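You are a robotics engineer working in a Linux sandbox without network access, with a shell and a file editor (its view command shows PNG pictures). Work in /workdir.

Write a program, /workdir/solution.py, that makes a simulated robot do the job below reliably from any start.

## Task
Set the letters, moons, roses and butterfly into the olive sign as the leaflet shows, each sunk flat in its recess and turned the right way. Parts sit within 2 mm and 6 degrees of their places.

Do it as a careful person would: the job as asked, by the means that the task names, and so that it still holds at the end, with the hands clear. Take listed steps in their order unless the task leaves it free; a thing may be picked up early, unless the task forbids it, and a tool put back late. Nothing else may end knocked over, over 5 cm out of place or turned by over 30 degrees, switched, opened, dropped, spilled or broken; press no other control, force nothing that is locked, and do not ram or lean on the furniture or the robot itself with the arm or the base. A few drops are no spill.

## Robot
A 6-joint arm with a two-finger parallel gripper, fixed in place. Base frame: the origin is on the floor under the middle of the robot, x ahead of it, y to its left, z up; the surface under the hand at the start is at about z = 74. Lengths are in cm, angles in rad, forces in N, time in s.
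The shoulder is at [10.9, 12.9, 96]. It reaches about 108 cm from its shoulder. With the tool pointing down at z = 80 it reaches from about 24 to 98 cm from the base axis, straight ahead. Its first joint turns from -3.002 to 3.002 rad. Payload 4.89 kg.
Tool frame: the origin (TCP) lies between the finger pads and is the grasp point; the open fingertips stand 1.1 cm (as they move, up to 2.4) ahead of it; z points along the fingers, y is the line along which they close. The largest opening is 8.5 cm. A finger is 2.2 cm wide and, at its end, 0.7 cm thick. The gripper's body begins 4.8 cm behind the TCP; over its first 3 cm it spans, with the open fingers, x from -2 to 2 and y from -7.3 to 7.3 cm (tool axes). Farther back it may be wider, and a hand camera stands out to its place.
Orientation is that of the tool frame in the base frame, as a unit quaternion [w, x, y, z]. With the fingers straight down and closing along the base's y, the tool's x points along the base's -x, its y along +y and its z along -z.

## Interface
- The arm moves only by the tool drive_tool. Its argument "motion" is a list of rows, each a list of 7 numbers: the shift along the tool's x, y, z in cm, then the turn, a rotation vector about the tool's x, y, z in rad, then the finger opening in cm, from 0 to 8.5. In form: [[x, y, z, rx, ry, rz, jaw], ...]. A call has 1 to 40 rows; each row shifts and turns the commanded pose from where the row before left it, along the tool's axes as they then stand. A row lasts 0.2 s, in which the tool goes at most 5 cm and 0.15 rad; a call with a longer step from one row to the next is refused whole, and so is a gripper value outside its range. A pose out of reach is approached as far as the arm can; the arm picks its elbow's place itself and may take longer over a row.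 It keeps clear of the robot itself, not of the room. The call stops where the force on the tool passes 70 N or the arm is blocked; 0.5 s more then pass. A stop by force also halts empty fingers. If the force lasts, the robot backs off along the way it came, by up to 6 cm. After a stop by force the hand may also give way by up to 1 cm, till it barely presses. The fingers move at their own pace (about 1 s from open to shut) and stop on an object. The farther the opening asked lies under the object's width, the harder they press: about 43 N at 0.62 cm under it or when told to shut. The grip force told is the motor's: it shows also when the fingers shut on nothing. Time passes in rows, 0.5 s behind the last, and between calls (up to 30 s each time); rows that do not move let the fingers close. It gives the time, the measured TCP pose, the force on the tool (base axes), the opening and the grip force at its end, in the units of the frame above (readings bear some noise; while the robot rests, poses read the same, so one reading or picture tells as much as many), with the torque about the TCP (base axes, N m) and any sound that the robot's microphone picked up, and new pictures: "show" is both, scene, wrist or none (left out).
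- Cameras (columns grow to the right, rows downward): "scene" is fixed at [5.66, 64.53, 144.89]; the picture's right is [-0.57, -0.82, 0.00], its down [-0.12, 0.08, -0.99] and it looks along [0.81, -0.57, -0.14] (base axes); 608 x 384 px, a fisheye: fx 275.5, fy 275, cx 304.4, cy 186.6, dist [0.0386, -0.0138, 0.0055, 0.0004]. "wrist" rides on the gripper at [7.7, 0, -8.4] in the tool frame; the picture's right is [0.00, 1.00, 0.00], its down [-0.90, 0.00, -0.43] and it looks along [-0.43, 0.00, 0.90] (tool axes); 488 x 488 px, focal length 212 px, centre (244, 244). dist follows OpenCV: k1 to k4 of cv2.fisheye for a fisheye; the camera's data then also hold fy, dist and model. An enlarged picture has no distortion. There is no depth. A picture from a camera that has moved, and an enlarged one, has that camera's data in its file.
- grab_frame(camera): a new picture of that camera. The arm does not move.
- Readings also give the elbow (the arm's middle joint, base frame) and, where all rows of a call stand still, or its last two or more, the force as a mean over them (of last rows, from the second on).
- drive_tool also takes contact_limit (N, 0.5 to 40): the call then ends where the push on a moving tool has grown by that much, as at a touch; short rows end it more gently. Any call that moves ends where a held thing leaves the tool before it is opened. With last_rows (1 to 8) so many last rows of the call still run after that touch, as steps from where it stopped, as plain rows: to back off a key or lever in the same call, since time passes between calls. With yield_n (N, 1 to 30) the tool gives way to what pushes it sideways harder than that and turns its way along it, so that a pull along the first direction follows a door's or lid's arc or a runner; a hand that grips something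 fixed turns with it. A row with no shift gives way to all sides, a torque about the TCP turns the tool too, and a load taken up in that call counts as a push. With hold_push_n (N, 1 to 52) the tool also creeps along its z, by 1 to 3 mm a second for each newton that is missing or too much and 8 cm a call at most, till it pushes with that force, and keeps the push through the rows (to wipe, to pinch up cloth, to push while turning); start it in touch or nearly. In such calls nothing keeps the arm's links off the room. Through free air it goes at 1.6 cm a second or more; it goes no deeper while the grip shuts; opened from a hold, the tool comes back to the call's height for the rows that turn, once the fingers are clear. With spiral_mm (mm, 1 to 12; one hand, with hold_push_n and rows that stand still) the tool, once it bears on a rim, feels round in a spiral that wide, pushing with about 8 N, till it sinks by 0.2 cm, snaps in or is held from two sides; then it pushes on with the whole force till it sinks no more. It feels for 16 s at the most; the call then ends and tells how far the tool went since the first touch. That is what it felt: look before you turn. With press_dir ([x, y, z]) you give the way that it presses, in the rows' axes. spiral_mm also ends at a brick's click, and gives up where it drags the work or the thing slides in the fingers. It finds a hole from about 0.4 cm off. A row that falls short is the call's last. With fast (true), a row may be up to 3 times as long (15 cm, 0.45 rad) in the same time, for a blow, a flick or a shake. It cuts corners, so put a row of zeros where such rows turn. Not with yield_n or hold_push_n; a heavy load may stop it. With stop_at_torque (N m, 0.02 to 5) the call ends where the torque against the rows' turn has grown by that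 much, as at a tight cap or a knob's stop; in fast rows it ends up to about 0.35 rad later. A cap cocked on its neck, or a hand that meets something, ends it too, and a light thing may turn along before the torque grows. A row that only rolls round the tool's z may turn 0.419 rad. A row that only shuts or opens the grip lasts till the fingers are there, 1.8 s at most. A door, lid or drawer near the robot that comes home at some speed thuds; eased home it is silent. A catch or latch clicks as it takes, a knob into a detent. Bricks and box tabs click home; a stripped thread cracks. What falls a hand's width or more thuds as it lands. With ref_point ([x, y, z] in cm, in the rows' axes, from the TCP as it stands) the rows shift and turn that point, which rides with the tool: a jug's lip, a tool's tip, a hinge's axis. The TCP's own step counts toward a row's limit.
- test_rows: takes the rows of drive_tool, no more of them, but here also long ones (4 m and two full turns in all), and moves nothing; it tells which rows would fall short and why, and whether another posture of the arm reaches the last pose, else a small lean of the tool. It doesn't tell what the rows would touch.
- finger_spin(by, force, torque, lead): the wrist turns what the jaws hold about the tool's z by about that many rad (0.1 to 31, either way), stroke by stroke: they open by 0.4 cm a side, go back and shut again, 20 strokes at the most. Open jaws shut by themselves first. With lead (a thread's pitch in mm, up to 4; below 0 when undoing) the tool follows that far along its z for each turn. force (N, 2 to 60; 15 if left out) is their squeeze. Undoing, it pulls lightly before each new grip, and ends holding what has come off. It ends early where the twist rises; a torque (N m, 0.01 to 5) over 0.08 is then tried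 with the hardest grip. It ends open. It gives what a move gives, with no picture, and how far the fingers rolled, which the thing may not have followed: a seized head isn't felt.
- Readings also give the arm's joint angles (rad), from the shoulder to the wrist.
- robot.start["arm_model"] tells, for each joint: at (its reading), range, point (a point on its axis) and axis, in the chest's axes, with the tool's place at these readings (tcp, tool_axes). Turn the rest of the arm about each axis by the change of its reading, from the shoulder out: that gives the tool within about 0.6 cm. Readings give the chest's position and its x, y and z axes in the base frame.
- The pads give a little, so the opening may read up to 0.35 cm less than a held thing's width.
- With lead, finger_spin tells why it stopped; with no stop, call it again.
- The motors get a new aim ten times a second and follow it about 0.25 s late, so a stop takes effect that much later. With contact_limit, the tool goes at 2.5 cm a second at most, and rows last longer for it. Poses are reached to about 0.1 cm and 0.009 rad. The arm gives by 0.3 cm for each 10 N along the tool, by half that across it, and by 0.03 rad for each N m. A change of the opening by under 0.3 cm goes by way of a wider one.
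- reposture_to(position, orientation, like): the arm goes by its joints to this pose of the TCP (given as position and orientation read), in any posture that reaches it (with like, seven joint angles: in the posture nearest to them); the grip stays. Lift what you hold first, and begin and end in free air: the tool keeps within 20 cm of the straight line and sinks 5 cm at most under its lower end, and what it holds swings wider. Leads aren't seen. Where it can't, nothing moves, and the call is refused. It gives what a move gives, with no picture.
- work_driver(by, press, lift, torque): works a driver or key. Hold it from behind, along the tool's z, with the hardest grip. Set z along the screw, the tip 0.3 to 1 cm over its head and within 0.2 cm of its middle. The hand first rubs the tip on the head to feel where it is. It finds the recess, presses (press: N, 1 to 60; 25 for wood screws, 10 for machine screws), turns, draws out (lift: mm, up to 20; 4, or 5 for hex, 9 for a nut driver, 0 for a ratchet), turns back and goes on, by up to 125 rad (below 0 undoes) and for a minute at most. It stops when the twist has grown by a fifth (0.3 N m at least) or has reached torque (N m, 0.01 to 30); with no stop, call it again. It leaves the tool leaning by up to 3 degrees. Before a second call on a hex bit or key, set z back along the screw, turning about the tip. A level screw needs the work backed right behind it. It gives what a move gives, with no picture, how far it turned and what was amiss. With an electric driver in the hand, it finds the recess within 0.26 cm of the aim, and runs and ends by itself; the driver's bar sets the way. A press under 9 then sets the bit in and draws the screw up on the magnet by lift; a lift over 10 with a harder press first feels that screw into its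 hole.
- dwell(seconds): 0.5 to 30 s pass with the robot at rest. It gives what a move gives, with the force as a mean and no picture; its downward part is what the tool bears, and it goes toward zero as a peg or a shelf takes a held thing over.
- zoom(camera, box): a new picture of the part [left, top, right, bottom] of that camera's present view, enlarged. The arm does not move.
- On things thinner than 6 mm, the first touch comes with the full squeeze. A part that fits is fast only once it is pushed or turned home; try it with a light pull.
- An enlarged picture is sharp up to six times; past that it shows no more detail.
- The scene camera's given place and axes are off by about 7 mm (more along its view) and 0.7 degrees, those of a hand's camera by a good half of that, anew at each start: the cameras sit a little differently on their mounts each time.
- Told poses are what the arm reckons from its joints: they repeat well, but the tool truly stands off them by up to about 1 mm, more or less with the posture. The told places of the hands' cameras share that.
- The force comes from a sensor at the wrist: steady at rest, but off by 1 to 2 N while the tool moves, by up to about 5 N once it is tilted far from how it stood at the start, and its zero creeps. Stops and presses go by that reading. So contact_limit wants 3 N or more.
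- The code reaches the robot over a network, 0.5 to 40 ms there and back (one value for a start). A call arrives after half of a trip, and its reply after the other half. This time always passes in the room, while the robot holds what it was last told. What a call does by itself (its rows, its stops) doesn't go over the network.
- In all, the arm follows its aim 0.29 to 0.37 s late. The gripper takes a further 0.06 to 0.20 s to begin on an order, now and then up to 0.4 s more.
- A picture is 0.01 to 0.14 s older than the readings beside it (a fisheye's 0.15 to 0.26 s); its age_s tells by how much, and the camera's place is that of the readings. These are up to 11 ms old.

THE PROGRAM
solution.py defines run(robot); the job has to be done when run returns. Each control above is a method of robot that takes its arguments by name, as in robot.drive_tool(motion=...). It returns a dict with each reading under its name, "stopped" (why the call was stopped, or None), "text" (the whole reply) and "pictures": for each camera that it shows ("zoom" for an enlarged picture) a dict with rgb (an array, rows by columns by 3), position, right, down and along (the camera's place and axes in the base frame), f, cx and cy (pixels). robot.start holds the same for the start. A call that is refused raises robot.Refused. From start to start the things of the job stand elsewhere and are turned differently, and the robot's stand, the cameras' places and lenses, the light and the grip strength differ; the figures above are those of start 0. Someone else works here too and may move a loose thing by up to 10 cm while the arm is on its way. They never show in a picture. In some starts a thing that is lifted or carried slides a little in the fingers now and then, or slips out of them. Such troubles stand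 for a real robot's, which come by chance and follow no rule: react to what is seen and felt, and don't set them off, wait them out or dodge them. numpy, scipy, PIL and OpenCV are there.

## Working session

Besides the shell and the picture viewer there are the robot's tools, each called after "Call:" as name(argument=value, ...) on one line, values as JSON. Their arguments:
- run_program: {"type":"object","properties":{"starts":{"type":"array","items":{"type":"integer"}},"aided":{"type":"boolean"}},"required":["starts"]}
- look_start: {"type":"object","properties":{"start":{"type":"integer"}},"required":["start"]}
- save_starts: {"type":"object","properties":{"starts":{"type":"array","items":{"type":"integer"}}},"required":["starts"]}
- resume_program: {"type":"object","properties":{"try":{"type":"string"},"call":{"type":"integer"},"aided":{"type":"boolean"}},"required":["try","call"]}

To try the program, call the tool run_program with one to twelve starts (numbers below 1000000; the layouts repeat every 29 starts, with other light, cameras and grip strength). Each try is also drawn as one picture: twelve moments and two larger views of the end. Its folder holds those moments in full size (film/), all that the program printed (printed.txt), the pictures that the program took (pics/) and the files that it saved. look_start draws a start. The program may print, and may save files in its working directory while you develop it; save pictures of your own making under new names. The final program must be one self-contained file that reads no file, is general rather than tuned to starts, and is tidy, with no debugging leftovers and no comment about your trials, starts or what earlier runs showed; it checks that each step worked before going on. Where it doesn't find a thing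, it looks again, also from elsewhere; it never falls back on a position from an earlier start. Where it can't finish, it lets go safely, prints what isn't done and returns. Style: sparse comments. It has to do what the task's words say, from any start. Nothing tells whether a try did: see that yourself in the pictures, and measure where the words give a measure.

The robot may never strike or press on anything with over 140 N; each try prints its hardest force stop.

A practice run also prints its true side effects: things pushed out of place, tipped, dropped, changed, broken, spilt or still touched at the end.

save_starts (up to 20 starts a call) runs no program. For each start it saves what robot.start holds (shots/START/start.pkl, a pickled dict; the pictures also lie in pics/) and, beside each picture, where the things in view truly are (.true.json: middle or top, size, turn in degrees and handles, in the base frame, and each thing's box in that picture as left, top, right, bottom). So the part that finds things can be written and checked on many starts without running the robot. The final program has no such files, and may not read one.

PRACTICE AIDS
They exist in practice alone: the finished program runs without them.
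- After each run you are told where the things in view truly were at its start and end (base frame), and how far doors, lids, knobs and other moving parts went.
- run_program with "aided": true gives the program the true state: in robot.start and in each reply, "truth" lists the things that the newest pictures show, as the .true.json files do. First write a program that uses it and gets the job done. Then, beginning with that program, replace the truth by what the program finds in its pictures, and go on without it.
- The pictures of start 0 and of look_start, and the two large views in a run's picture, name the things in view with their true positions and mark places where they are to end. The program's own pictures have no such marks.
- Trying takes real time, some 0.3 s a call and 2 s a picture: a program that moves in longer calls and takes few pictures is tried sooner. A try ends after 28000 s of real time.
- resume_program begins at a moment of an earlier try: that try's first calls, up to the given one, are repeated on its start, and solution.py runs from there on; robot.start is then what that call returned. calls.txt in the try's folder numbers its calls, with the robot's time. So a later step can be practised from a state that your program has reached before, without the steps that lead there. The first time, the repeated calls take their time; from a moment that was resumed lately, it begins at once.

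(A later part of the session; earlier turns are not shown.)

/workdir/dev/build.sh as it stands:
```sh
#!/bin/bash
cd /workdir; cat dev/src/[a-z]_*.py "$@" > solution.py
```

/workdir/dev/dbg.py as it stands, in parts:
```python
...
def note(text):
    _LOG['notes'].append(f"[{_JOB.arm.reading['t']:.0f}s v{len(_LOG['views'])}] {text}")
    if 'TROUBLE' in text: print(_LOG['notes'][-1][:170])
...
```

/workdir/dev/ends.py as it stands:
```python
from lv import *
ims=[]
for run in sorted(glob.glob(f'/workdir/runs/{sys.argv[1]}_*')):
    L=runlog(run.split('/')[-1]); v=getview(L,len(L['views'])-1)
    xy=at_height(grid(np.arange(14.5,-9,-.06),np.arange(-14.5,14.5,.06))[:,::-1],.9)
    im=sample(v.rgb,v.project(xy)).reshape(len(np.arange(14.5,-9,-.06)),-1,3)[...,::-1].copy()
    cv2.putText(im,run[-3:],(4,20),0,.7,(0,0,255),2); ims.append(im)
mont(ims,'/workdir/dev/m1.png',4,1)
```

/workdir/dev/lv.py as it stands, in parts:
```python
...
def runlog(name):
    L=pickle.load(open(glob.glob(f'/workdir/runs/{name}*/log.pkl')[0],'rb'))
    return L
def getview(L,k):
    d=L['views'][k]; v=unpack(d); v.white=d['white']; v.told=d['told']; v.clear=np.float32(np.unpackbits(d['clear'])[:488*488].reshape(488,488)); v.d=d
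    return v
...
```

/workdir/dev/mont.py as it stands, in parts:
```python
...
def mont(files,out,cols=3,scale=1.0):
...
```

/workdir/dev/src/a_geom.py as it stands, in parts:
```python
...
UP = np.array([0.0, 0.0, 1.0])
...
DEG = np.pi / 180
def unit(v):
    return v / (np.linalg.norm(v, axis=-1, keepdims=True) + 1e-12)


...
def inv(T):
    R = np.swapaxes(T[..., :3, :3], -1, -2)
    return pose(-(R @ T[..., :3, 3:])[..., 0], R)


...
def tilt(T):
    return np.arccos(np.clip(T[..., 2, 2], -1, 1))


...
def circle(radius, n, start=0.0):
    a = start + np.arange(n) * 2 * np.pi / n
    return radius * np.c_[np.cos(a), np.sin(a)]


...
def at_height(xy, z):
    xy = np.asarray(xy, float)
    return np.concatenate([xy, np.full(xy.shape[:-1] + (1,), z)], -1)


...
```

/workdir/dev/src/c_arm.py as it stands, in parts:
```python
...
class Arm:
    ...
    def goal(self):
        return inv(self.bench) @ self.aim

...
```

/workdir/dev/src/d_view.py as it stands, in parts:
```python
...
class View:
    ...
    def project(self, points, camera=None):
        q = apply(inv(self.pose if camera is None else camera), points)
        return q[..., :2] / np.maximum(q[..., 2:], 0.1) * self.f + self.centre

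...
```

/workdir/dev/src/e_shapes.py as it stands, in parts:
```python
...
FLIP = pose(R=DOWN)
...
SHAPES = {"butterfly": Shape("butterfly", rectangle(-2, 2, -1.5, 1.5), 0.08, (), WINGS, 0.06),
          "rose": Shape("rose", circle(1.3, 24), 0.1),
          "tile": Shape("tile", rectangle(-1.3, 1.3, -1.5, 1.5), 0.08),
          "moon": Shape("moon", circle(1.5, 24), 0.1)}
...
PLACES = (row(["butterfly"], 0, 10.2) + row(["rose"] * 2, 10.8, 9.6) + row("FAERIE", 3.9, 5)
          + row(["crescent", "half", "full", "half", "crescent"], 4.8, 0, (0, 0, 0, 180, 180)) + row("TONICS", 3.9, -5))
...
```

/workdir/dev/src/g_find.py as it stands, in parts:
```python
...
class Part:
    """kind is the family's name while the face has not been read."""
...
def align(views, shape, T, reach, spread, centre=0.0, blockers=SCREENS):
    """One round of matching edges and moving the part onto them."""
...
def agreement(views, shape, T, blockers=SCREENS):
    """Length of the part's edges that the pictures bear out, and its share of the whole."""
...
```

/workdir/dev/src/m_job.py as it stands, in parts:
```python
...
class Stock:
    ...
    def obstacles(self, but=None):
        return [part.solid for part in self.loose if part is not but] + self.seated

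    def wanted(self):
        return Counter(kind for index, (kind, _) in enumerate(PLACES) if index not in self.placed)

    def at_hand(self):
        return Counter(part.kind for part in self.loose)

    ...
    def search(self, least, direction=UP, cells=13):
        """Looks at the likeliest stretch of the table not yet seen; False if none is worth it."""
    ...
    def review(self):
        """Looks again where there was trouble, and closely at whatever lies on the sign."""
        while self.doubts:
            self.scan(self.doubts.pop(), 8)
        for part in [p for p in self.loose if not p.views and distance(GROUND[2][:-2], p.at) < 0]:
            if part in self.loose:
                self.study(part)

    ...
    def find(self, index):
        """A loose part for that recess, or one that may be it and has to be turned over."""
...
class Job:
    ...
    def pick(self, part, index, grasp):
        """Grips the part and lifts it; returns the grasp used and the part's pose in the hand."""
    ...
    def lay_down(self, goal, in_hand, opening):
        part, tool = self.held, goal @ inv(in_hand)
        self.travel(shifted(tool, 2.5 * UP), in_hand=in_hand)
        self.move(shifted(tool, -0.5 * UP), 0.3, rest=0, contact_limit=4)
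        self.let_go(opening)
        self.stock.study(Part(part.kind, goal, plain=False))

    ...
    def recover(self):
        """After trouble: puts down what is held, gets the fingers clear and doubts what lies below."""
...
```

```bash
cd /workdir/dev; sed -n 14p ../runs/020_start153/notes.txt; python lv.py 020_start153 22 142 143 150 151 158 171 172 raw
```

```text
[155s v22]   sign [ 0.06 -0.19] 0.3 land [0.03 0.03 0.29] spiral [ 0.08  0.38 -0.04] it sank and bears again, or is h
```

View /workdir/dev/m1.png

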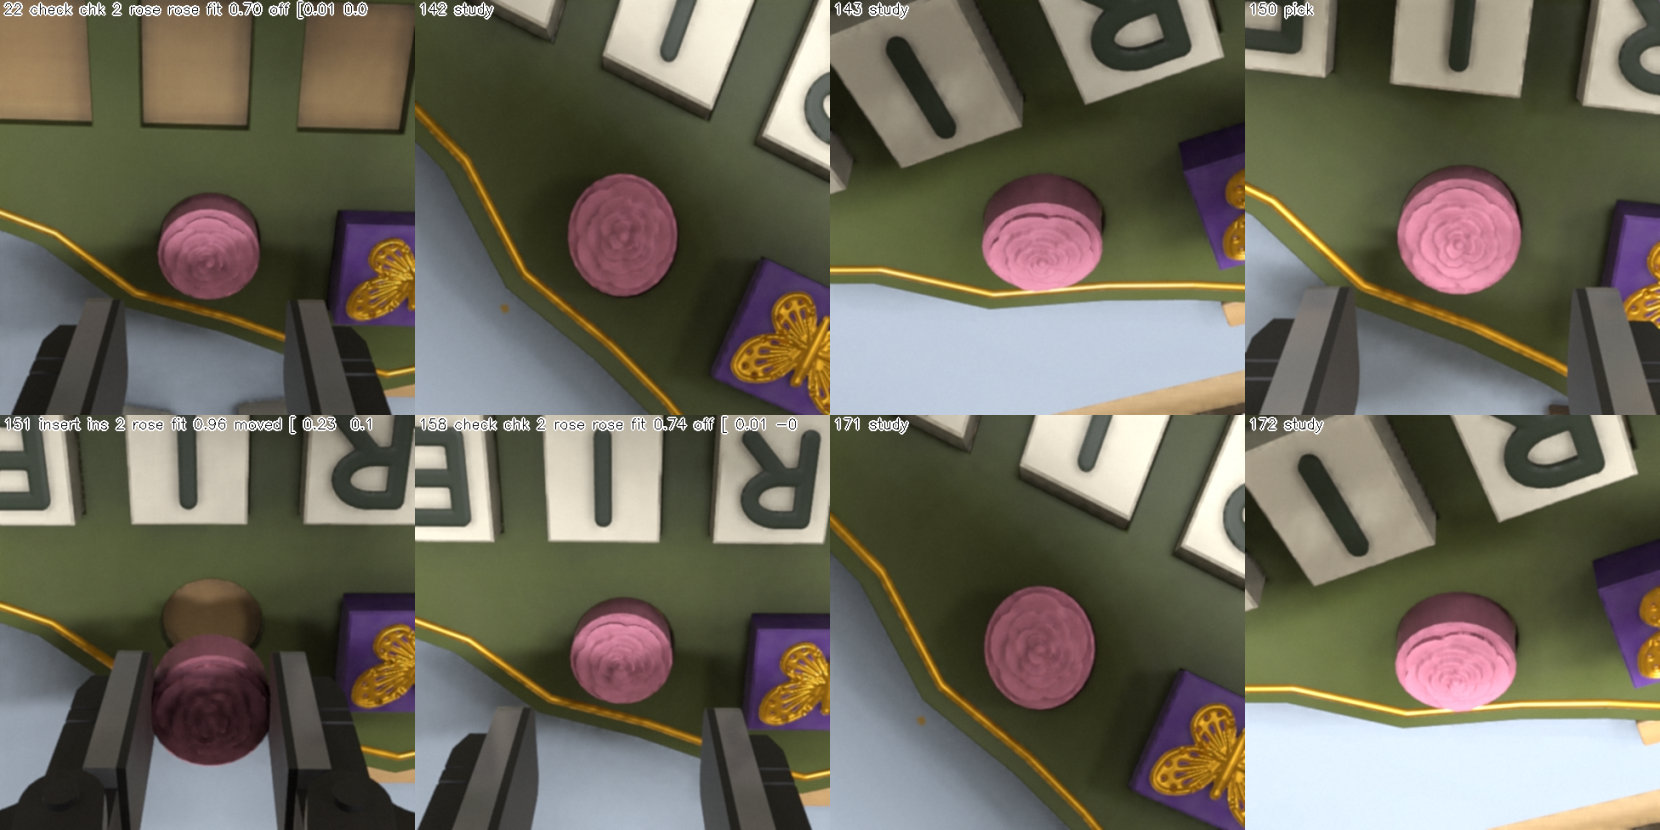

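```bash
cd /workdir/dev; cat > t52.py <<'E'
import glob,re,numpy as np
for f in sorted(glob.glob('/workdir/runs/0[12][680]_*/notes.txt')):
    if '018_start137' in f or '010_' in f: continue
    L=open(f).read().split('\n'); first=next((i for i,l in enumerate(L) if 'chk' in l and ' n 2 ' in l),None)
    if first is None: continue
    for i,l in enumerate(L[first:],first):
        if ' pick ' in l or ('chk' in l and 'tilt 0.0' not in l and float(re.findall(r'-?[\d.]+',l.split('off')[1])[2])>0.08): print(f[14:26],l[:110],'||',L[i+1][L[i+1].find('->'):][:60] if 'study' in L[i+1] else '')
sp=[]
for f in sorted(glob.glob('/workdir/runs/0[12][680]_*/notes.txt')):
    if '018_start137' in f or '010_' in f: continue
    L=open(f).read().split('\n')
    for i,l in enumerate(L):
        if 'land' in l:
            kind=L[i-1].split()[4]; land=np.array(l.split('land [')[1].split(']')[0].split(),float)
            s=np.array(l.split('spiral [')[1].split(']')[0].split(),float) if 'spiral [' in l else np.full(3,np.nan)
            sp.append((kind,land,s))
for fam,ks in (('rose',['rose']),('moon',['crescent','half','full']),('butterfly',['butterfly']),('tile',list('FAERITONCS'))):
    a=np.array([s for k,l,s in sp if k in ks]); ok=~np.isnan(a[:,0]); d=np.hypot(*a[ok,:2].T)
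    print(fam,len(a),'spirals',ok.sum(),'lateral pct',np.percentile(d,[50,75,90,97,100]).round(2),'z',np.percentile(a[ok,2],[0,10,50,90,97,100]).round(2))
E
python t52.py
```

```text
016_start118 [944s v138] chk 2 rose rose fit 0.78 off [-0.03 -0.05  0.13] tilt 5.4 turn 12.3 n 2 gain 0.05 || -> rose [5.4  9.58 0.25] tilt 0 fit 0.75 n 2
016_start118 [953s v142] chk 14 T T fit 0.75 off [ 0.06 -0.    0.18] tilt 5.1 turn 0.4 n 2 gain 0.03 || -> T [-9.6  -5.13  0.22] tilt 0 fit 0.80 n 2
016_start118 [962s v146] chk 17 I I fit 0.84 off [ 0.02 -0.08  0.11] tilt 4.4 turn -0.0 n 2 gain 0.00 || 
016_start121 [761s v97] chk 1 rose rose fit 0.75 off [ 0.05 -0.03  0.13] tilt 4.6 turn 27.1 n 2 gain 0.02 || -> rose [-5.41  9.49  0.29] tilt 0 fit 0.77 n 2
016_start122 [717s v86] chk 1 rose rose fit 0.73 off [ 0.01 -0.04  0.1 ] tilt 4.2 turn -0.8 n 2 gain 0.02 || 
016_start122 [717s v86] chk 2 rose rose fit 0.72 off [-0.05 -0.05  0.14] tilt 3.9 turn 16.2 n 2 gain 0.03 || 
016_start127 [821s v115] pick 10 half at [-4.8 -0.1  0.2] tilt 0 yaw 4.2 direct True lean 0 || 
018_start119 [746s v94] chk 1 rose rose fit 0.71 off [ 0.03 -0.08  0.19] tilt 5.4 turn 2.0 n 2 gain 0.01 || -> rose [-5.27  9.67  0.29] tilt 0 fit 0.79 n 2
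018_start119 [750s v96] chk 2 rose rose fit 0.72 off [-0.   -0.07  0.17] tilt 4.3 turn -14.3 n 2 gain 0.09 || 
018_start119 [754s v98] chk 7 I I fit 0.77 off [ 0.01 -0.03  0.1 ] tilt 2.3 turn 0.3 n 2 gain 0.00 || 
018_start129 [812s v97] chk 1 rose rose fit 0.78 off [ 0.01 -0.06  0.12] tilt 4.5 turn -2.7 n 2 gain 0.00 || -> rose [-5.43  9.53  0.28] tilt 0 fit 0.79 n 2
018_start132 [685s v89] chk 1 rose rose fit 0.77 off [ 0.02 -0.05  0.18] tilt 3.5 turn -0.4 n 2 gain 0.04 || -> rose [-5.43  9.48  0.26] tilt 0 fit 0.79 n 2
018_start132 [689s v91] chk 2 rose rose fit 0.78 off [-0.03 -0.05  0.14] tilt 4.1 turn 13.9 n 2 gain 0.02 || 
018_start134 [739s v105] chk 1 rose rose fit 0.77 off [ 0.01 -0.03  0.16] tilt 4.8 turn 16.9 n 2 gain 0.02 || -> rose [-5.44  9.54  0.27] tilt 0 fit 0.76 n 2
018_start134 [747s v107] chk 2 rose rose fit 0.76 off [ 0.02 -0.01  0.18] tilt 3.8 turn 8.6 n 2 gain 0.08 || 
020_start128 [639s v87] chk 1 rose rose fit 0.77 off [ 0.03 -0.05  0.2 ] tilt 4.9 turn 0.1 n 2 gain 0.08 || -> rose [-5.57  9.52  0.29] tilt 0 fit 0.79 n 2
020_start128 [644s v89] chk 2 rose rose fit 0.74 off [-0.07 -0.13  0.24] tilt 5.0 turn 5.9 n 2 gain 0.06 || -> rose [5.21 9.66 0.3 ] tilt 0 fit 0.82 n 2
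020_start128 [648s v91] chk 3 F F fit 0.75 off [ 0.05 -0.01  0.13] tilt 2.8 turn -0.1 n 2 gain 0.01 || 
020_start128 [648s v91] chk 4 A A fit 0.76 off [-0.06 -0.01  0.1 ] tilt 7.8 turn 0.4 n 2 gain 0.01 || -> A [-5.95  4.95  0.22] tilt 0 fit 0.82 n 2
020_start128 [653s v93] chk 10 half half fit 0.71 off [-0.   -0.06  0.15] tilt 1.9 turn 0.5 n 2 gain 0.01 || 
020_start128 [653s v93] chk 14 T T fit 0.73 off [0.02 0.03 0.15] tilt 2.2 turn -0.2 n 2 gain 0.01 || 
020_start139 [761s v97] chk 2 rose rose fit 0.73 off [-0.03 -0.04  0.11] tilt 3.0 turn 3.9 n 2 gain 0.01 || 
020_start144 [710s v87] chk 1 rose rose fit 0.78 off [-0.01 -0.07  0.15] tilt 5.0 turn 20.8 n 2 gain 0.04 || -> rose [-5.48  9.48  0.32] tilt 0 fit 0.79 n 2
020_start153 [937s v142] chk 2 rose rose fit 0.67 off [-0.03 -0.07  0.2 ] tilt 5.5 turn -13.6 n 2 gain 0.06 || -> rose [5.43 9.47 0.43] tilt 8 fit 0.84 n 2
020_start153 [960s v151] pick 2 rose at [5.4 9.5 0.4] tilt 8 yaw 6.9 direct True lean 8 || 
020_start153 [990s v157] pick 2 rose at [20.8  0.5 -0.7] tilt 0 yaw -51.2 direct True lean 0 || 
020_start153 [1011s v169] chk 1 rose rose fit 0.73 off [-0.   -0.05  0.1 ] tilt 6.7 turn -3.6 n 2 gain 0.01 || -> rose [-5.39  9.4   0.25] tilt 0 fit 0.75 n 2
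020_start153 [1015s v171] chk 2 rose rose fit 0.65 off [ 0.05 -0.08  0.1 ] tilt 5.6 turn -14.5 n 2 gain 0.03 || -> rose [5.44 9.53 0.29] tilt 0 fit 0.75 n 2
020_start158 [792s v97] chk 2 rose rose fit 0.80 off [-0.03 -0.04  0.16] tilt 1.1 turn -5.0 n 2 gain 0.01 || 
020_start162 [782s v99] chk 2 rose rose fit 0.71 off [-0.05 -0.05  0.21] tilt 5.8 turn -17.8 n 2 gain 0.02 || -> rose [5.23 9.72 0.29] tilt 0 fit 0.79 n 2
rose 65 spirals 37 lateral pct [0.31 0.38 0.43 0.49 0.68] z [-0.11 -0.03  0.01  0.05  0.07  0.07]
moon 168 spirals 106 lateral pct [0.26 0.35 0.42 0.5  0.54] z [-0.18 -0.1  -0.06 -0.03 -0.01  0.08]
butterfly 33 spirals 15 lateral pct [0.22 0.34 0.38 0.41 0.43] z [-0.16 -0.13 -0.06 -0.02 -0.01 -0.01]
tile 404 spirals 326 lateral pct [0.27 0.35 0.45 0.53 0.7 ] z [-0.17 -0.03  0.01  0.05  0.11  0.39]
```

```bash
cd /workdir/dev; cat > t53.py <<'E'
from lv import *
import re
out=[]
for f in sorted(glob.glob('/workdir/runs/0[12][680]_*/notes.txt')):
    if '018_start137' in f or '010_' in f: continue
    run=f.split('/')[-2]; N=open(f).read().split('\n'); L=None
    for i,l in enumerate(N):
        if 'chk' in l and 'study' in N[i+1] and N[i+1].endswith('n 2'):
            L=L or runlog(run); k=int(re.search(r' v(\d+)\]',N[i+1]).group(1)); idx=int(l.split()[3]); kind,place=PLACES[idx]
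            vs=[getview(L,k-2),getview(L,k-1)]; sign=L['views'][min(k,len(L['views'])-1)]['sign']; shape=SHAPES[kind]
            out.append((run,idx,k,kind,sign))
            T=sign@place
            for reach in (0.3,0.2,0.1): T=align(vs,shape,T,reach,(.3,.3,.003,.001,.001,.2))
            f0=agreement(vs,shape,T)[1]; T0=T
            for reach in (0.3,0.2,0.2,0.1,0.1): T=align(vs,shape,T,reach,(.3,.3,.3,.1,.1,.2))
            s=inv(sign@place)@T
            print(run[-8:],idx,kind,'flat %.2f free %.2f'%(f0,agreement(vs,shape,T)[1]),'off',s[:3,3].round(2),'tilt %.1f'%(tilt(T)/DEG),(T[:2,2]/DEG).round(1),'eye2',unit(vs[1].eye-T[:3,3]).round(1))
pickle.dump(out,open('studies.pkl','wb'))
E
python t53.py | sort -k3,3 | cut -c1-130
```

```text
start116 4 A flat 0.89 free 0.88 off [-0.02  0.01 -0.03] tilt 0.7 [ 0.2 -0.7] eye2 [ 0.1 -0.7  0.7]
start117 4 A flat 0.81 free 0.80 off [ 0.01  0.   -0.07] tilt 1.2 [ 0.8 -0.8] eye2 [ 0.3 -0.6  0.7]
start118 4 A flat 0.87 free 0.86 off [ 0.01 -0.   -0.03] tilt 0.9 [ 0.5 -0.8] eye2 [ 0.1 -0.7  0.7]
start119 4 A flat 0.85 free 0.88 off [ 0.01 -0.02  0.02] tilt 1.1 [ 1.  -0.6] eye2 [-0.1 -0.7  0.7]
start120 4 A flat 0.79 free 0.82 off [-0.    0.01 -0.04] tilt 3.2 [ 3.  -1.1] eye2 [ 0.1 -0.7  0.7]
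start121 4 A flat 0.00 free 0.00 off [0. 0. 0.] tilt 0.0 [0. 0.] eye2 [0.8 0.  0.6]
start121 4 A flat 0.87 free 0.88 off [-0.   -0.04  0.01] tilt 0.5 [-0.  -0.5] eye2 [ 0.1 -0.7  0.7]
start122 4 A flat 0.84 free 0.86 off [-0.01 -0.01  0.02] tilt 0.9 [ 0.3 -0.8] eye2 [ 0.3 -0.6  0.7]
start123 4 A flat 0.79 free 0.83 off [ 0.03 -0.02 -0.04] tilt 1.7 [ 1.7 -0.2] eye2 [ 0.3 -0.6  0.7]
start124 4 A flat 0.88 free 0.88 off [ 0.03 -0.   -0.  ] tilt 0.8 [ 0.1 -0.8] eye2 [-0.1 -0.7  0.7]
start125 4 A flat 0.87 free 0.88 off [ 0.01 -0.02 -0.  ] tilt 1.2 [ 1.  -0.6] eye2 [ 0.1 -0.7  0.7]
start126 4 A flat 0.79 free 0.86 off [ 0.02 -0.02  0.04] tilt 2.4 [ 2.2 -0.8] eye2 [ 0.1 -0.7  0.7]
start127 4 A flat 0.87 free 0.88 off [ 0.02  0.04 -0.05] tilt 1.1 [ 0.9 -0.7] eye2 [ 0.1 -0.7  0.7]
start128 4 A flat 0.82 free 0.81 off [-0.    0.02 -0.04] tilt 1.3 [ 0.7 -1. ] eye2 [ 0.3 -0.6  0.7]
start129 4 A flat 0.87 free 0.90 off [-0.01  0.    0.01] tilt 1.9 [ 1.8 -0.7] eye2 [ 0.1 -0.7  0.7]
start130 4 A flat 0.00 free 0.00 off [0. 0. 0.] tilt 0.0 [0. 0.] eye2 [-0.7  0.5  0.5]
start133 4 A flat 0.86 free 0.87 off [-0.02 -0.02 -0.01] tilt 0.4 [-0.2 -0.3] eye2 [ 0.1 -0.7  0.7]
start134 4 A flat 0.00 free 0.00 off [0. 0. 0.] tilt 0.0 [0. 0.] eye2 [-0.8 -0.4  0.4]
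start135 4 A flat 0.80 free 0.85 off [-0.   -0.01 -0.03] tilt 2.8 [ 2.7 -0.8] eye2 [ 0.1 -0.7  0.7]
start137 4 A flat 0.80 free 0.83 off [ 0.01 -0.04  0.02] tilt 1.2 [ 1.1 -0.5] eye2 [-0.1 -0.7  0.7]
start138 4 A flat 0.00 free 0.00 off [0. 0. 0.] tilt 0.0 [0. 0.] eye2 [-0.6 -0.8  0.3]
start138 4 A flat 0.82 free 0.82 off [ 0.    0.04 -0.06] tilt 1.3 [-1.1 -0.6] eye2 [-0.3 -0.6  0.7]
start139 4 A flat 0.84 free 0.88 off [ 0.02 -0.    0.05] tilt 0.7 [-0.5 -0.4] eye2 [-0.  -0.7  0.7]
start140 4 A flat 0.80 free 0.83 off [ 0.04 -0.02  0.02] tilt 1.5 [ 1.2 -1. ] eye2 [ 0.3 -0.6  0.7]
start141 4 A flat 0.86 free 0.87 off [ 0.02 -0.03  0.03] tilt 0.2 [ 0.1 -0.2] eye2 [-0.2 -0.6  0.7]
start144 4 A flat 0.85 free 0.89 off [ 0.   -0.06  0.04] tilt 1.1 [ 0.9 -0.6] eye2 [ 0.1 -0.7  0.7]
start153 4 A flat 0.80 free 0.82 off [ 0.   -0.    0.03] tilt 1.3 [-0.6 -1.2] eye2 [-0.1 -0.7  0.7]
start153 4 A flat 0.81 free 0.83 off [0.02 0.01 0.04] tilt 1.1 [-0.6 -0.9] eye2 [-0.1 -0.7  0.7]
start162 4 A flat 0.00 free 0.00 off [0. 0. 0.] tilt 0.0 [0. 0.] eye2 [0.8 0.5 0.4]
start162 4 A flat 0.80 free 0.83 off [-0.02 -0.06  0.04] tilt 0.6 [ 0.4 -0.4] eye2 [ 0.1 -0.7  0.7]
start118 18 C flat 0.77 free 0.79 off [-0.05  0.02 -0.  ] tilt 1.0 [ 1.  -0.3] eye2 [ 0.1 -0.7  0.7]
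start129 18 C flat 0.00 free 0.00 off [0. 0. 0.] tilt 0.0 [0. 0.] eye2 [-0.9 -0.   0.4]
start134 18 C flat 0.00 free 0.00 off [0. 0. 0.] tilt 0.0 [0. 0.] eye2 [-0.7 -0.6  0.4]
start137 18 C flat 0.00 free 0.00 off [0. 0. 0.] tilt 0.0 [0. 0.] eye2 [-0.9  0.2  0.3]
start137 18 C flat 0.80 free 0.82 off [-0.01 -0.02 -0.02] tilt 0.8 [-0.1 -0.8] eye2 [-0.3 -0.6  0.7]
start153 18 C flat 0.76 free 0.78 off [-0.02 -0.05  0.01] tilt 1.0 [-0.4 -0.9] eye2 [-0.3 -0.6  0.7]
start153 18 C flat 0.76 free 0.79 off [ 0.01 -0.07  0.02] tilt 1.0 [-0.5 -0.8] eye2 [-0.3 -0.6  0.7]
start158 18 C flat 0.00 free 0.00 off [0. 0. 0.] tilt 0.0 [0. 0.] eye2 [-0.9 -0.   0.4]
start162 18 C flat 0.84 free 0.83 off [-0.04  0.04 -0.03] tilt 1.4 [ 0.3 -1.4] eye2 [ 0.  -0.7  0.7]
start116 8 E flat 0.85 free 0.85 off [-0.    0.05 -0.06] tilt 0.8 [-0.2 -0.8] eye2 [-0.  -0.3  0.9]
start125 5 E flat 0.00 free 0.00 off [0. 0. 0.] tilt 0.0 [0. 0.] eye2 [-0.5 -0.8  0.4]
start127 8 E flat 0.84 free 0.88 off [-0.04  0.03 -0.07] tilt 0.6 [ 0.4 -0.4] eye2 [ 0.  -0.7  0.7]
start131 5 E flat 0.00 free 0.00 off [0. 0. 0.] tilt 0.0 [0. 0.] eye2 [-0.6 -0.4  0.7]
start131 8 E flat 0.00 free 0.00 off [0. 0. 0.] tilt 0.0 [0. 0.] eye2 [-0.9 -0.1  0.3]
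start132 5 E flat 0.00 free 0.00 off [0. 0. 0.] tilt 0.0 [0. 0.] eye2 [-0.1 -0.9  0.4]
start137 5 E flat 0.00 free 0.00 off [0. 0. 0.] tilt 0.0 [0. 0.] eye2 [-0.8  0.   0.5]
start138 5 E flat 0.00 free 0.00 off [0. 0. 0.] tilt 0.0 [0. 0.] eye2 [-0.5 -0.8  0.3]
start125 3 F flat 0.00 free 0.00 off [0. 0. 0.] tilt 0.0 [0. 0.] eye2 [ 0.7 -0.6  0.3]
start134 3 F flat 0.00 free 0.00 off [0. 0. 0.] tilt 0.0 [0. 0.] eye2 [ 0.6 -0.8  0.3]
start135 3 F flat 0.00 free 0.00 off [0. 0. 0.] tilt 0.0 [0. 0.] eye2 [ 0.6 -0.7  0.3]
start136 3 F flat 0.00 free 0.00 off [0. 0. 0.] tilt 0.0 [0. 0.] eye2 [ 0.7 -0.7  0.3]
start140 3 F flat 0.00 free 0.00 off [0. 0. 0.] tilt 0.0 [0. 0.] eye2 [ 0.9 -0.3  0.3]
start144 3 F flat 0.00 free 0.00 off [0. 0. 0.] tilt 0.0 [0. 0.] eye2 [ 0.7 -0.7  0.2]
start127 17 I flat 0.00 free 0.00 off [0. 0. 0.] tilt 0.0 [0. 0.] eye2 [-0.8 -0.3  0.4]
start133 7 I flat 0.00 free 0.00 off [0. 0. 0.] tilt 0.0 [0. 0.] eye2 [0.7 0.6 0.4]
start134 17 I flat 0.00 free 0.00 off [0. 0. 0.] tilt 0.0 [0. 0.] eye2 [-0.8 -0.5  0.3]
start134 7 I flat 0.00 free 0.00 off [0. 0. 0.] tilt 0.0 [0. 0.] eye2 [0.7 0.5 0.6]
start135 17 I flat 0.00 free 0.00 off [0. 0. 0.] tilt 0.0 [0. 0.] eye2 [ 0.3 -0.8  0.5]
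start137 7 I flat 0.00 free 0.00 off [0. 0. 0.] tilt 0.0 [0. 0.] eye2 [-0.6 -0.7  0.3]
start140 17 I flat 0.00 free 0.00 off [0. 0. 0.] tilt 0.0 [0. 0.] eye2 [-0.7 -0.6  0.3]
start141 7 I flat 0.00 free 0.00 off [0. 0. 0.] tilt 0.0 [0. 0.] eye2 [-0.2 -0.9  0.3]
start142 17 I flat 0.00 free 0.00 off [0. 0. 0.] tilt 0.0 [0. 0.] eye2 [-0.7 -0.5  0.4]
start143 7 I flat 0.00 free 0.00 off [0. 0. 0.] tilt 0.0 [0. 0.] eye2 [-0.1 -0.9  0.3]
start162 7 I flat 0.82 free 0.82 off [ 0.02 -0.05  0.07] tilt 1.1 [0.2 1. ] eye2 [-0.  -0.7  0.7]
start117 16 N flat 0.00 free 0.00 off [0. 0. 0.] tilt 0.0 [0. 0.] eye2 [-0.7 -0.7  0.4]
start123 16 N flat 0.00 free 0.00 off [0. 0. 0.] tilt 0.0 [0. 0.] eye2 [-0.5 -0.7  0.5]
start131 16 N flat 0.00 free 0.00 off [0. 0. 0.] tilt 0.0 [0. 0.] eye2 [-0.8  0.4  0.4]
start136 16 N flat 0.00 free 0.00 off [0. 0. 0.] tilt 0.0 [0. 0.] eye2 [-0.6  0.7  0.4]
start116 15 O flat 0.83 free 0.82 off [-0.    0.02 -0.04] tilt 1.2 [-0.4 -1.2] eye2 [ 0.3 -0.6  0.7]
start117 15 O flat 0.80 free 0.80 off [ 0.04 -0.01 -0.01] tilt 0.6 [ 0.4 -0.4] eye2 [ 0.3 -0.6  0.7]
start118 15 O flat 0.82 free 0.83 off [ 0.   -0.   -0.03] tilt 2.2 [ 2.  -0.9] eye2 [ 0.1 -0.7  0.7]
start119 15 O flat 0.00 free 0.00 off [0. 0. 0.] tilt 0.0 [0. 0.] eye2 [-0.6  0.7  0.4]
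start119 15 O flat 0.00 free 0.00 off [0. 0. 0.] tilt 0.0 [0. 0.] eye2 [-0.6  0.7  0.4]
start119 15 O flat 0.80 free 0.81 off [ 0.05 -0.03 -0.01] tilt 0.2 [-0.  -0.2] eye2 [-0.1 -0.7  0.7]
start119 15 O flat 0.83 free 0.84 off [ 0.05 -0.02 -0.02] tilt 0.6 [ 0.4 -0.4] eye2 [-0.1 -0.7  0.7]
start120 15 O flat 0.00 free 0.00 off [0. 0. 0.] tilt 0.0 [0. 0.] eye2 [-0.7 -0.6  0.3]
start121 15 O flat 0.77 free 0.77 off [-0.02  0.04 -0.06] tilt 1.9 [-0.8 -1.7] eye2 [ 0.3 -0.6  0.7]
start122 15 O flat 0.83 free 0.85 off [ 0.05 -0.01  0.03] tilt 0.9 [-0.4 -0.9] eye2 [ 0.3 -0.6  0.7]
start123 15 O flat 0.00 free 0.00 off [0. 0. 0.] tilt 0.0 [0. 0.] eye2 [ 0.1 -0.8  0.6]
start123 15 O flat 0.82 free 0.83 off [ 0.03 -0.03  0.01] tilt 0.9 [ 0.8 -0.2] eye2 [ 0.3 -0.6  0.7]
start124 15 O flat 0.86 free 0.87 off [ 0.01 -0.03 -0.01] tilt 0.3 [-0.2 -0.2] eye2 [-0.1 -0.7  0.7]
start125 15 O flat 0.87 free 0.88 off [-0.03 -0.01 -0.01] tilt 1.6 [ 1.5 -0.4] eye2 [ 0.1 -0.7  0.7]
start126 15 O flat 0.81 free 0.84 off [ 0.02 -0.03  0.03] tilt 1.6 [ 1.6 -0.1] eye2 [ 0.1 -0.7  0.7]
start127 15 O flat 0.86 free 0.85 off [ 0.01  0.01 -0.01] tilt 1.2 [1.2 0.1] eye2 [ 0.2 -0.6  0.7]
start127 15 O flat 0.86 free 0.86 off [-0.02  0.02 -0.03] tilt 0.9 [ 0.9 -0. ] eye2 [ 0.2 -0.7  0.7]
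start128 15 O flat 0.78 free 0.78 off [-0.01 -0.01  0.02] tilt 0.9 [0.9 0.2] eye2 [ 0.3 -0.6  0.7]
start129 15 O flat 0.85 free 0.86 off [0.04 0.01 0.  ] tilt 1.1 [ 0.9 -0.6] eye2 [ 0.2 -0.7  0.7]
start130 15 O flat 0.81 free 0.80 off [-0.03  0.05 -0.01] tilt 1.6 [ 1.4 -0.8] eye2 [ 0.3 -0.6  0.7]
start131 15 O flat 0.00 free 0.00 off [0. 0. 0.] tilt 0.0 [0. 0.] eye2 [0.1 0.7 0.7]
start131 15 O flat 0.84 free 0.86 off [ 0.05 -0.02 -0.03] tilt 0.4 [ 0.1 -0.4] eye2 [ 0.3 -0.6  0.7]
start132 15 O flat 0.74 free 0.79 off [ 0.01  0.01 -0.05] tilt 1.4 [-0.9 -1.1] eye2 [ 0.2 -0.6  0.7]
start133 15 O flat 0.85 free 0.88 off [-0.   -0.02 -0.03] tilt 0.4 [ 0.4 -0.2] eye2 [ 0.1 -0.7  0.7]
start135 15 O flat 0.85 free 0.86 off [-0.06  0.02  0.01] tilt 1.3 [ 1.3 -0.2] eye2 [ 0.1 -0.7  0.7]
start137 15 O flat 0.83 free 0.82 off [ 0.07  0.04 -0.04] tilt 1.9 [-0.8 -1.7] eye2 [-0.1 -0.7  0.7]
start138 15 O flat 0.82 free 0.84 off [ 0.05 -0.02 -0.01] tilt 0.5 [-0.1 -0.5] eye2 [-0.4 -0.6  0.7]
start139 15 O flat 0.83 free 0.85 off [-0.02 -0.05  0.04] tilt 0.4 [-0.1 -0.4] eye2 [-0.  -0.7  0.7]
start140 15 O flat 0.78 free 0.77 off [ 0.05  0.01 -0.01] tilt 1.6 [ 0.1 -1.6] eye2 [ 0.3 -0.6  0.7]
start142 15 O flat 0.84 free 0.85 off [ 0.01 -0.03 -0.  ] tilt 1.3 [1.3 0. ] eye2 [ 0.3 -0.6  0.7]
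start143 15 O flat 0.81 free 0.83 off [ 0.04 -0.04 -0.  ] tilt 1.2 [ 1.2 -0.4] eye2 [-0.1 -0.7  0.7]
start144 15 O flat 0.85 free 0.86 off [-0.01 -0.05  0.04] tilt 0.8 [ 0.7 -0.3] eye2 [ 0.1 -0.7  0.7]
start153 15 O flat 0.74 free 0.77 off [0.01 0.03 0.02] tilt 3.6 [-3.5 -0.8] eye2 [-0.1 -0.7  0.7]
start153 15 O flat 0.76 free 0.78 off [ 0.03  0.01 -0.02] tilt 3.8 [-3.6 -1.3] eye2 [-0.1 -0.7  0.7]
start158 15 O flat 0.88 free 0.88 off [ 0.02 -0.05 -0.01] tilt 0.6 [ 0.6 -0.2] eye2 [ 0.2 -0.7  0.7]
start162 15 O flat 0.80 free 0.82 off [ 0.04 -0.04  0.01] tilt 1.3 [ 1.2 -0.5] eye2 [ 0.1 -0.7  0.7]
start116 6 R flat 0.00 free 0.00 off [0. 0. 0.] tilt 0.0 [0. 0.] eye2 [-0.9  0.1  0.5]
start134 6 R flat 0.00 free 0.00 off [0. 0. 0.] tilt 0.0 [0. 0.] eye2 [-1.   0.2  0.3]
start140 6 R flat 0.00 free 0.00 off [0. 0. 0.] tilt 0.0 [0. 0.] eye2 [0.6 0.  0.8]
start116 19 S flat 0.85 free 0.86 off [ 0.02 -0.   -0.01] tilt 0.4 [-0.4 -0.1] eye2 [ 0.  -0.7  0.7]
start117 19 S flat 0.81 free 0.86 off [ 0.01 -0.01 -0.06] tilt 0.5 [-0.1 -0.4] eye2 [ 0.1 -0.7  0.7]
start118 19 S flat 0.75 free 0.75 off [ 0.06  0.   -0.02] tilt 1.0 [-1.  -0.1] eye2 [-0.  -0.7  0.7]
start118 19 S flat 0.75 free 0.75 off [-0.    0.08 -0.06] tilt 2.5 [-2.5 -0.6] eye2 [-0.  -0.3  0.9]
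start123 19 S flat 0.82 free 0.83 off [-0.02  0.01  0.04] tilt 0.2 [0.2 0. ] eye2 [ 0.2 -0.7  0.7]
start118 14 T flat 0.00 free 0.00 off [0. 0. 0.] tilt 0.0 [0. 0.] eye2 [1.  0.  0.3]
start118 14 T flat 0.78 free 0.75 off [ 0.01  0.01 -0.06] tilt 2.3 [-0.3 -2.3] eye2 [ 0.3 -0.6  0.7]
start142 14 T flat 0.00 free 0.00 off [0. 0. 0.] tilt 0.0 [0. 0.] eye2 [ 0.7 -0.6  0.3]
start117 0 butterfly flat 0.00 free 0.00 off [0. 0. 0.] tilt 0.0 [0. 0.] eye2 [ 0.6 -0.8  0.3]
start118 0 butterfly flat 0.00 free 0.00 off [0. 0. 0.] tilt 0.0 [0. 0.] eye2 [ 0.4 -0.9  0.3]
start120 0 butterfly flat 0.00 free 0.00 off [0. 0. 0.] tilt 0.0 [0. 0.] eye2 [-0.1 -0.9  0.3]
start130 0 butterfly flat 0.00 free 0.00 off [0. 0. 0.] tilt 0.0 [0. 0.] eye2 [ 0.6 -0.7  0.2]
start137 0 butterfly flat 0.00 free 0.00 off [0. 0. 0.] tilt 0.0 [0. 0.] eye2 [ 0.3 -0.9  0.3]
start138 0 butterfly flat 0.00 free 0.00 off [0. 0. 0.] tilt 0.0 [0. 0.] eye2 [ 0.  -0.9  0.3]
start162 0 butterfly flat 0.00 free 0.00 off [0. 0. 0.] tilt 0.0 [0. 0.] eye2 [ 0.3 -0.9  0.3]
start116 13 crescent flat 0.00 free 0.00 off [0. 0. 0.] tilt 0.0 [0. 0.] eye2 [ 0.8 -0.   0.6]
start120 13 crescent flat 0.00 free 0.00 off [0. 0. 0.] tilt 0.0 [0. 0.] eye2 [0.5 0.8 0.4]
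start132 13 crescent flat 0.00 free 0.00 off [0. 0. 0.] tilt 0.0 [0. 0.] eye2 [0.6 0.7 0.4]
start138 13 crescent flat 0.00 free 0.00 off [0. 0. 0.] tilt 0.0 [0. 0.] eye2 [-0.2  0.5  0.9]
start143 13 crescent flat 0.86 free 0.86 off [ 0.02 -0.05 -0.03] tilt 1.5 [ 0.6 -1.4] eye2 [-0.3 -0.6  0.7]
start116 11 full flat 0.00 free 0.00 off [0. 0. 0.] tilt 0.0 [0. 0.] eye2 [-0.3 -0.9  0.4]
start117 11 full flat 1.00 free 1.00 off [-0.01 -0.01 -0.  ] tilt 0.0 [0. 0.] eye2 [ 0.4 -0.4  0.8]
start126 11 full flat 0.00 free 0.00 off [0. 0. 0.] tilt 0.0 [0. 0.] eye2 [-0.4 -0.8  0.4]
start127 11 full flat 0.00 free 0.00 off [0. 0. 0.] tilt 0.0 [0. 0.] eye2 [-0.4 -0.8  0.4]
start144 11 full flat 0.00 free 0.00 off [0. 0. 0.] tilt 0.0 [0. 0.] eye2 [-0.4 -0.8  0.4]
start153 11 full flat 0.73 free 0.72 off [-0.04 -0.09  0.03] tilt 1.1 [0.5 1. ] eye2 [-0.2 -0.5  0.8]
start117 10 half flat 0.80 free 0.80 off [ 0.04 -0.04  0.08] tilt 1.8 [-0.6  1.7] eye2 [ 0.3 -0.6  0.7]
start120 12 half flat 0.00 free 0.00 off [0. 0. 0.] tilt 0.0 [0. 0.] eye2 [ 0.4 -0.8  0.4]
start124 12 half flat 0.00 free 0.00 off [0. 0. 0.] tilt 0.0 [0. 0.] eye2 [ 0.2 -0.9  0.4]
start127 10 half flat 0.85 free 0.85 off [ 0.02 -0.   -0.  ] tilt 0.6 [-0.6 -0.1] eye2 [ 0.1 -0.7  0.7]
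start129 12 half flat 0.00 free 0.00 off [0. 0. 0.] tilt 0.0 [0. 0.] eye2 [ 0.2 -0.8  0.6]
start130 12 half flat 0.00 free 0.00 off [0. 0. 0.] tilt 0.0 [0. 0.] eye2 [ 0.3 -0.9  0.4]
start131 12 half flat 0.00 free 0.00 off [0. 0. 0.] tilt 0.0 [0. 0.] eye2 [ 0.4 -0.8  0.4]
start138 12 half flat 0.00 free 0.00 off [0. 0. 0.] tilt 0.0 [0. 0.] eye2 [-0.  -0.9  0.4]
start140 12 half flat 0.00 free 0.00 off [0. 0. 0.] tilt 0.0 [0. 0.] eye2 [-0.5 -0.4  0.8]
start143 12 half flat 0.00 free 0.00 off [0. 0. 0.] tilt 0.0 [0. 0.] eye2 [ 0.2 -0.9  0.4]
start153 12 half flat 0.00 free 0.00 off [0. 0. 0.] tilt 0.0 [0. 0.] eye2 [ 0.2 -0.9  0.4]
start158 12 half flat 0.00 free 0.00 off [0. 0. 0.] tilt 0.0 [0. 0.] eye2 [ 0.1 -0.9  0.4]
start118 1 rose flat 0.00 free 0.00 off [0. 0. 0.] tilt 0.0 [0. 0.] eye2 [ 0.6 -0.7  0.3]
start118 2 rose flat 0.75 free 0.69 off [ 0.03 -0.01 -0.05] tilt 3.8 [ 0.2 -3.8] eye2 [-0.  -0.7  0.7]
start119 1 rose flat 0.74 free 0.75 off [ 0.02 -0.03 -0.03] tilt 3.3 [-0.6 -3.3] eye2 [-0.1 -0.7  0.7]
start121 1 rose flat 0.71 free 0.78 off [ 0.01 -0.02  0.  ] tilt 3.1 [ 1.5 -2.7] eye2 [ 0.1 -0.7  0.7]
start124 2 rose flat 0.00 free 0.00 off [0. 0. 0.] tilt 0.0 [0. 0.] eye2 [0.7 0.4 0.6]
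start127 2 rose flat 0.00 free 0.00 off [0. 0. 0.] tilt 0.0 [0. 0.] eye2 [ 0.8 -0.2  0.6]
start128 1 rose flat 0.00 free 0.00 off [0. 0. 0.] tilt 0.0 [0. 0.] eye2 [ 0.7 -0.7  0.2]
start128 1 rose flat 0.75 free 0.78 off [-0.02  0.   -0.02] tilt 3.2 [ 2.3 -2.2] eye2 [ 0.3 -0.6  0.7]
start128 2 rose flat 0.77 free 0.83 off [-0.03 -0.01 -0.  ] tilt 3.2 [ 0.8 -3.1] eye2 [ 0.2 -0.7  0.7]
start129 1 rose flat 0.76 free 0.78 off [-0.01 -0.01 -0.03] tilt 2.8 [ 1.2 -2.5] eye2 [ 0.1 -0.7  0.7]
start132 1 rose flat 0.77 free 0.72 off [-0.02  0.04 -0.05] tilt 2.7 [ 0.4 -2.7] eye2 [ 0.1 -0.7  0.7]
start133 1 rose flat 0.00 free 0.00 off [0. 0. 0.] tilt 0.0 [0. 0.] eye2 [ 0.4 -0.8  0.3]
start134 1 rose flat 0.73 free 0.69 off [ 0.03  0.03 -0.04] tilt 2.5 [-0.8 -2.3] eye2 [-0.3 -0.6  0.7]
start144 1 rose flat 0.00 free 0.00 off [0. 0. 0.] tilt 0.0 [0. 0.] eye2 [ 0.1 -0.9  0.3]
start144 1 rose flat 0.70 free 0.84 off [-0.05 -0.07  0.03] tilt 3.0 [ 1.2 -2.7] eye2 [ 0.1 -0.7  0.7]
start153 1 rose flat 0.74 free 0.67 off [ 0.04  0.   -0.07] tilt 3.9 [-0.8 -3.8] eye2 [-0.1 -0.7  0.7]
start153 2 rose flat 0.00 free 0.00 off [0. 0. 0.] tilt 0.0 [0. 0.] eye2 [0.7 0.3 0.6]
start153 2 rose flat 0.69 free 0.75 off [ 0.03 -0.    0.03] tilt 2.6 [-1.9 -1.8] eye2 [-0.3 -0.6  0.7]
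start153 2 rose flat 0.69 free 0.75 off [ 0.04 -0.01  0.01] tilt 3.6 [-1.7 -3.2] eye2 [-0.3 -0.6  0.7]
start162 2 rose flat 0.72 free 0.79 off [-0.05  0.02  0.01] tilt 3.0 [ 0.1 -3. ] eye2 [-0.  -0.7  0.7]
```

```bash
cd /workdir/dev; cat > t54.py <<'E'
from lv import *
L=runlog('020_start153'); ims=[]
for k in (143,172,142,171,22,158):
    v=getview(L,k); sign=L['views'][min(k+1,len(L['views'])-1)]['sign']; c=(sign@PLACES[2][1])[:3,3]
    at=v.project(c[None]+.2*UP)[0]; z=4.2; M=np.array([[z,0,330-z*at[0]],[0,z,330-z*at[1]]])
    im=cv2.warpAffine(v.rgb[...,::-1].copy(),M,(660,660),flags=cv2.INTER_CUBIC); im=np.uint8(255*(im/255.)**.7)
    for h,r,col in ((0,1.435,(0,255,255)),(0.9,1.3,(255,255,0))):
        for p in v.project(at_height(c[:2]+circle(r,40),h)): cv2.circle(im,tuple(np.int32(z*p+M[:,2])),2,col,-1)
    cv2.putText(im,str(k),(4,24),0,.9,(0,0,255),2); ims.append(im)
mont(ims,'m1.png',2,.8)
E
python t54.py
```

```text
(no output)
```

View /workdir/dev/m1.png

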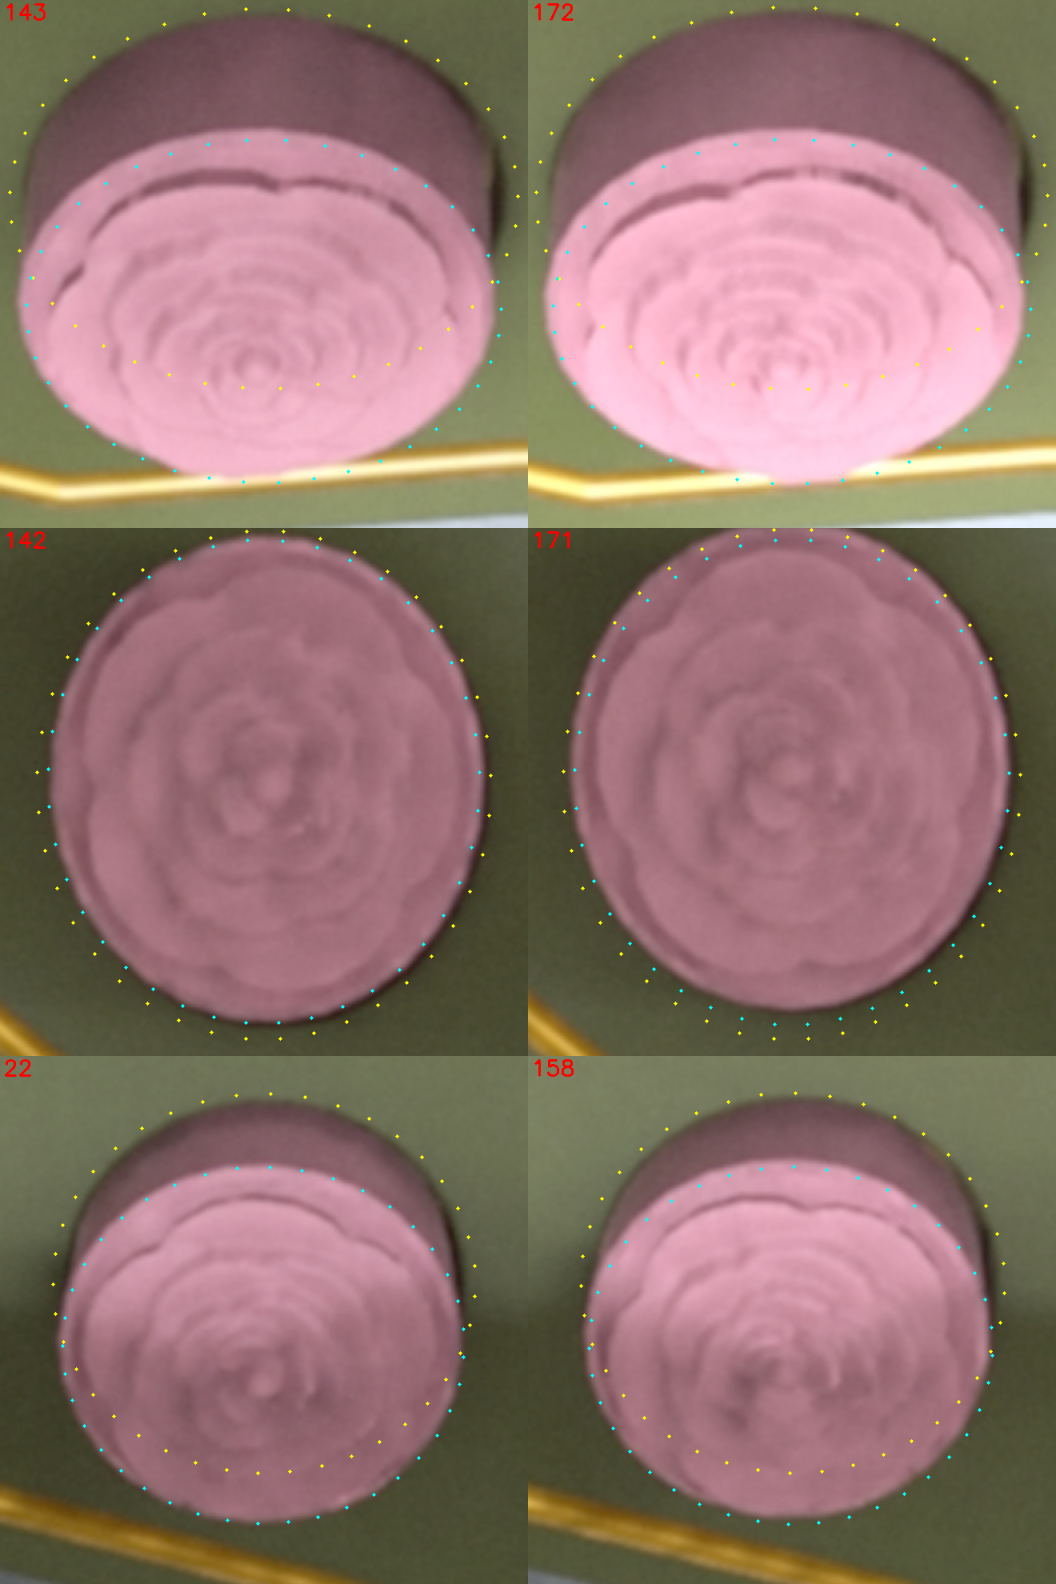

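```bash
cd /workdir
cat > dev/e9.py <<'E'

_plan = plan_grasp
def _flip(arm, part, index, others, failed):
    g = _plan(arm, Part(part.family, part.pose @ FLIP), None, others, failed)
    return g and g._replace(in_part=FLIP @ g.in_part, goal=g.goal @ FLIP)
_fill = Job.fill
def _first(self, index):
    global plan_grasp
    Job.fill = _fill
    plan_grasp = _flip
    for i in (0, 1, 3, 9):
        part = self.stock.find(i)
        for _ in range(4):
            if tilt(part.pose) > 150 * DEG: break
            try:
                g = _flip(self.arm, part, None, self.stock.obstacles(part), [])
                if not g: break
                g, in_hand = self.pick(part, None, g)
                self.lay_down(g.goal, in_hand, g.opening)
            except Trouble as t:
                note(f"hook TROUBLE {t}"); self.recover(); self.stock.review(); break
            part = min(self.stock.loose, key=lambda p: np.linalg.norm(p.at - g.goal[:3, 3]))
        print('staged', i, part.kind, part.at.round(1), round(tilt(part.pose) / DEG))
    plan_grasp = _plan
    self.stock.loose, self.stock.unseen, self.stock.ghosts = [], self.stock.likely.copy(), []
    while self.stock.wanted() - self.stock.at_hand() and self.stock.search(12): pass
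    note('STAGED')
    _fill(self, index)
Job.fill = _first
TIME_LIMIT = 2400
E
dev/build.sh dev/dbg.py dev/e9.py; python -c "import solution"
```

```text
(no output)
```

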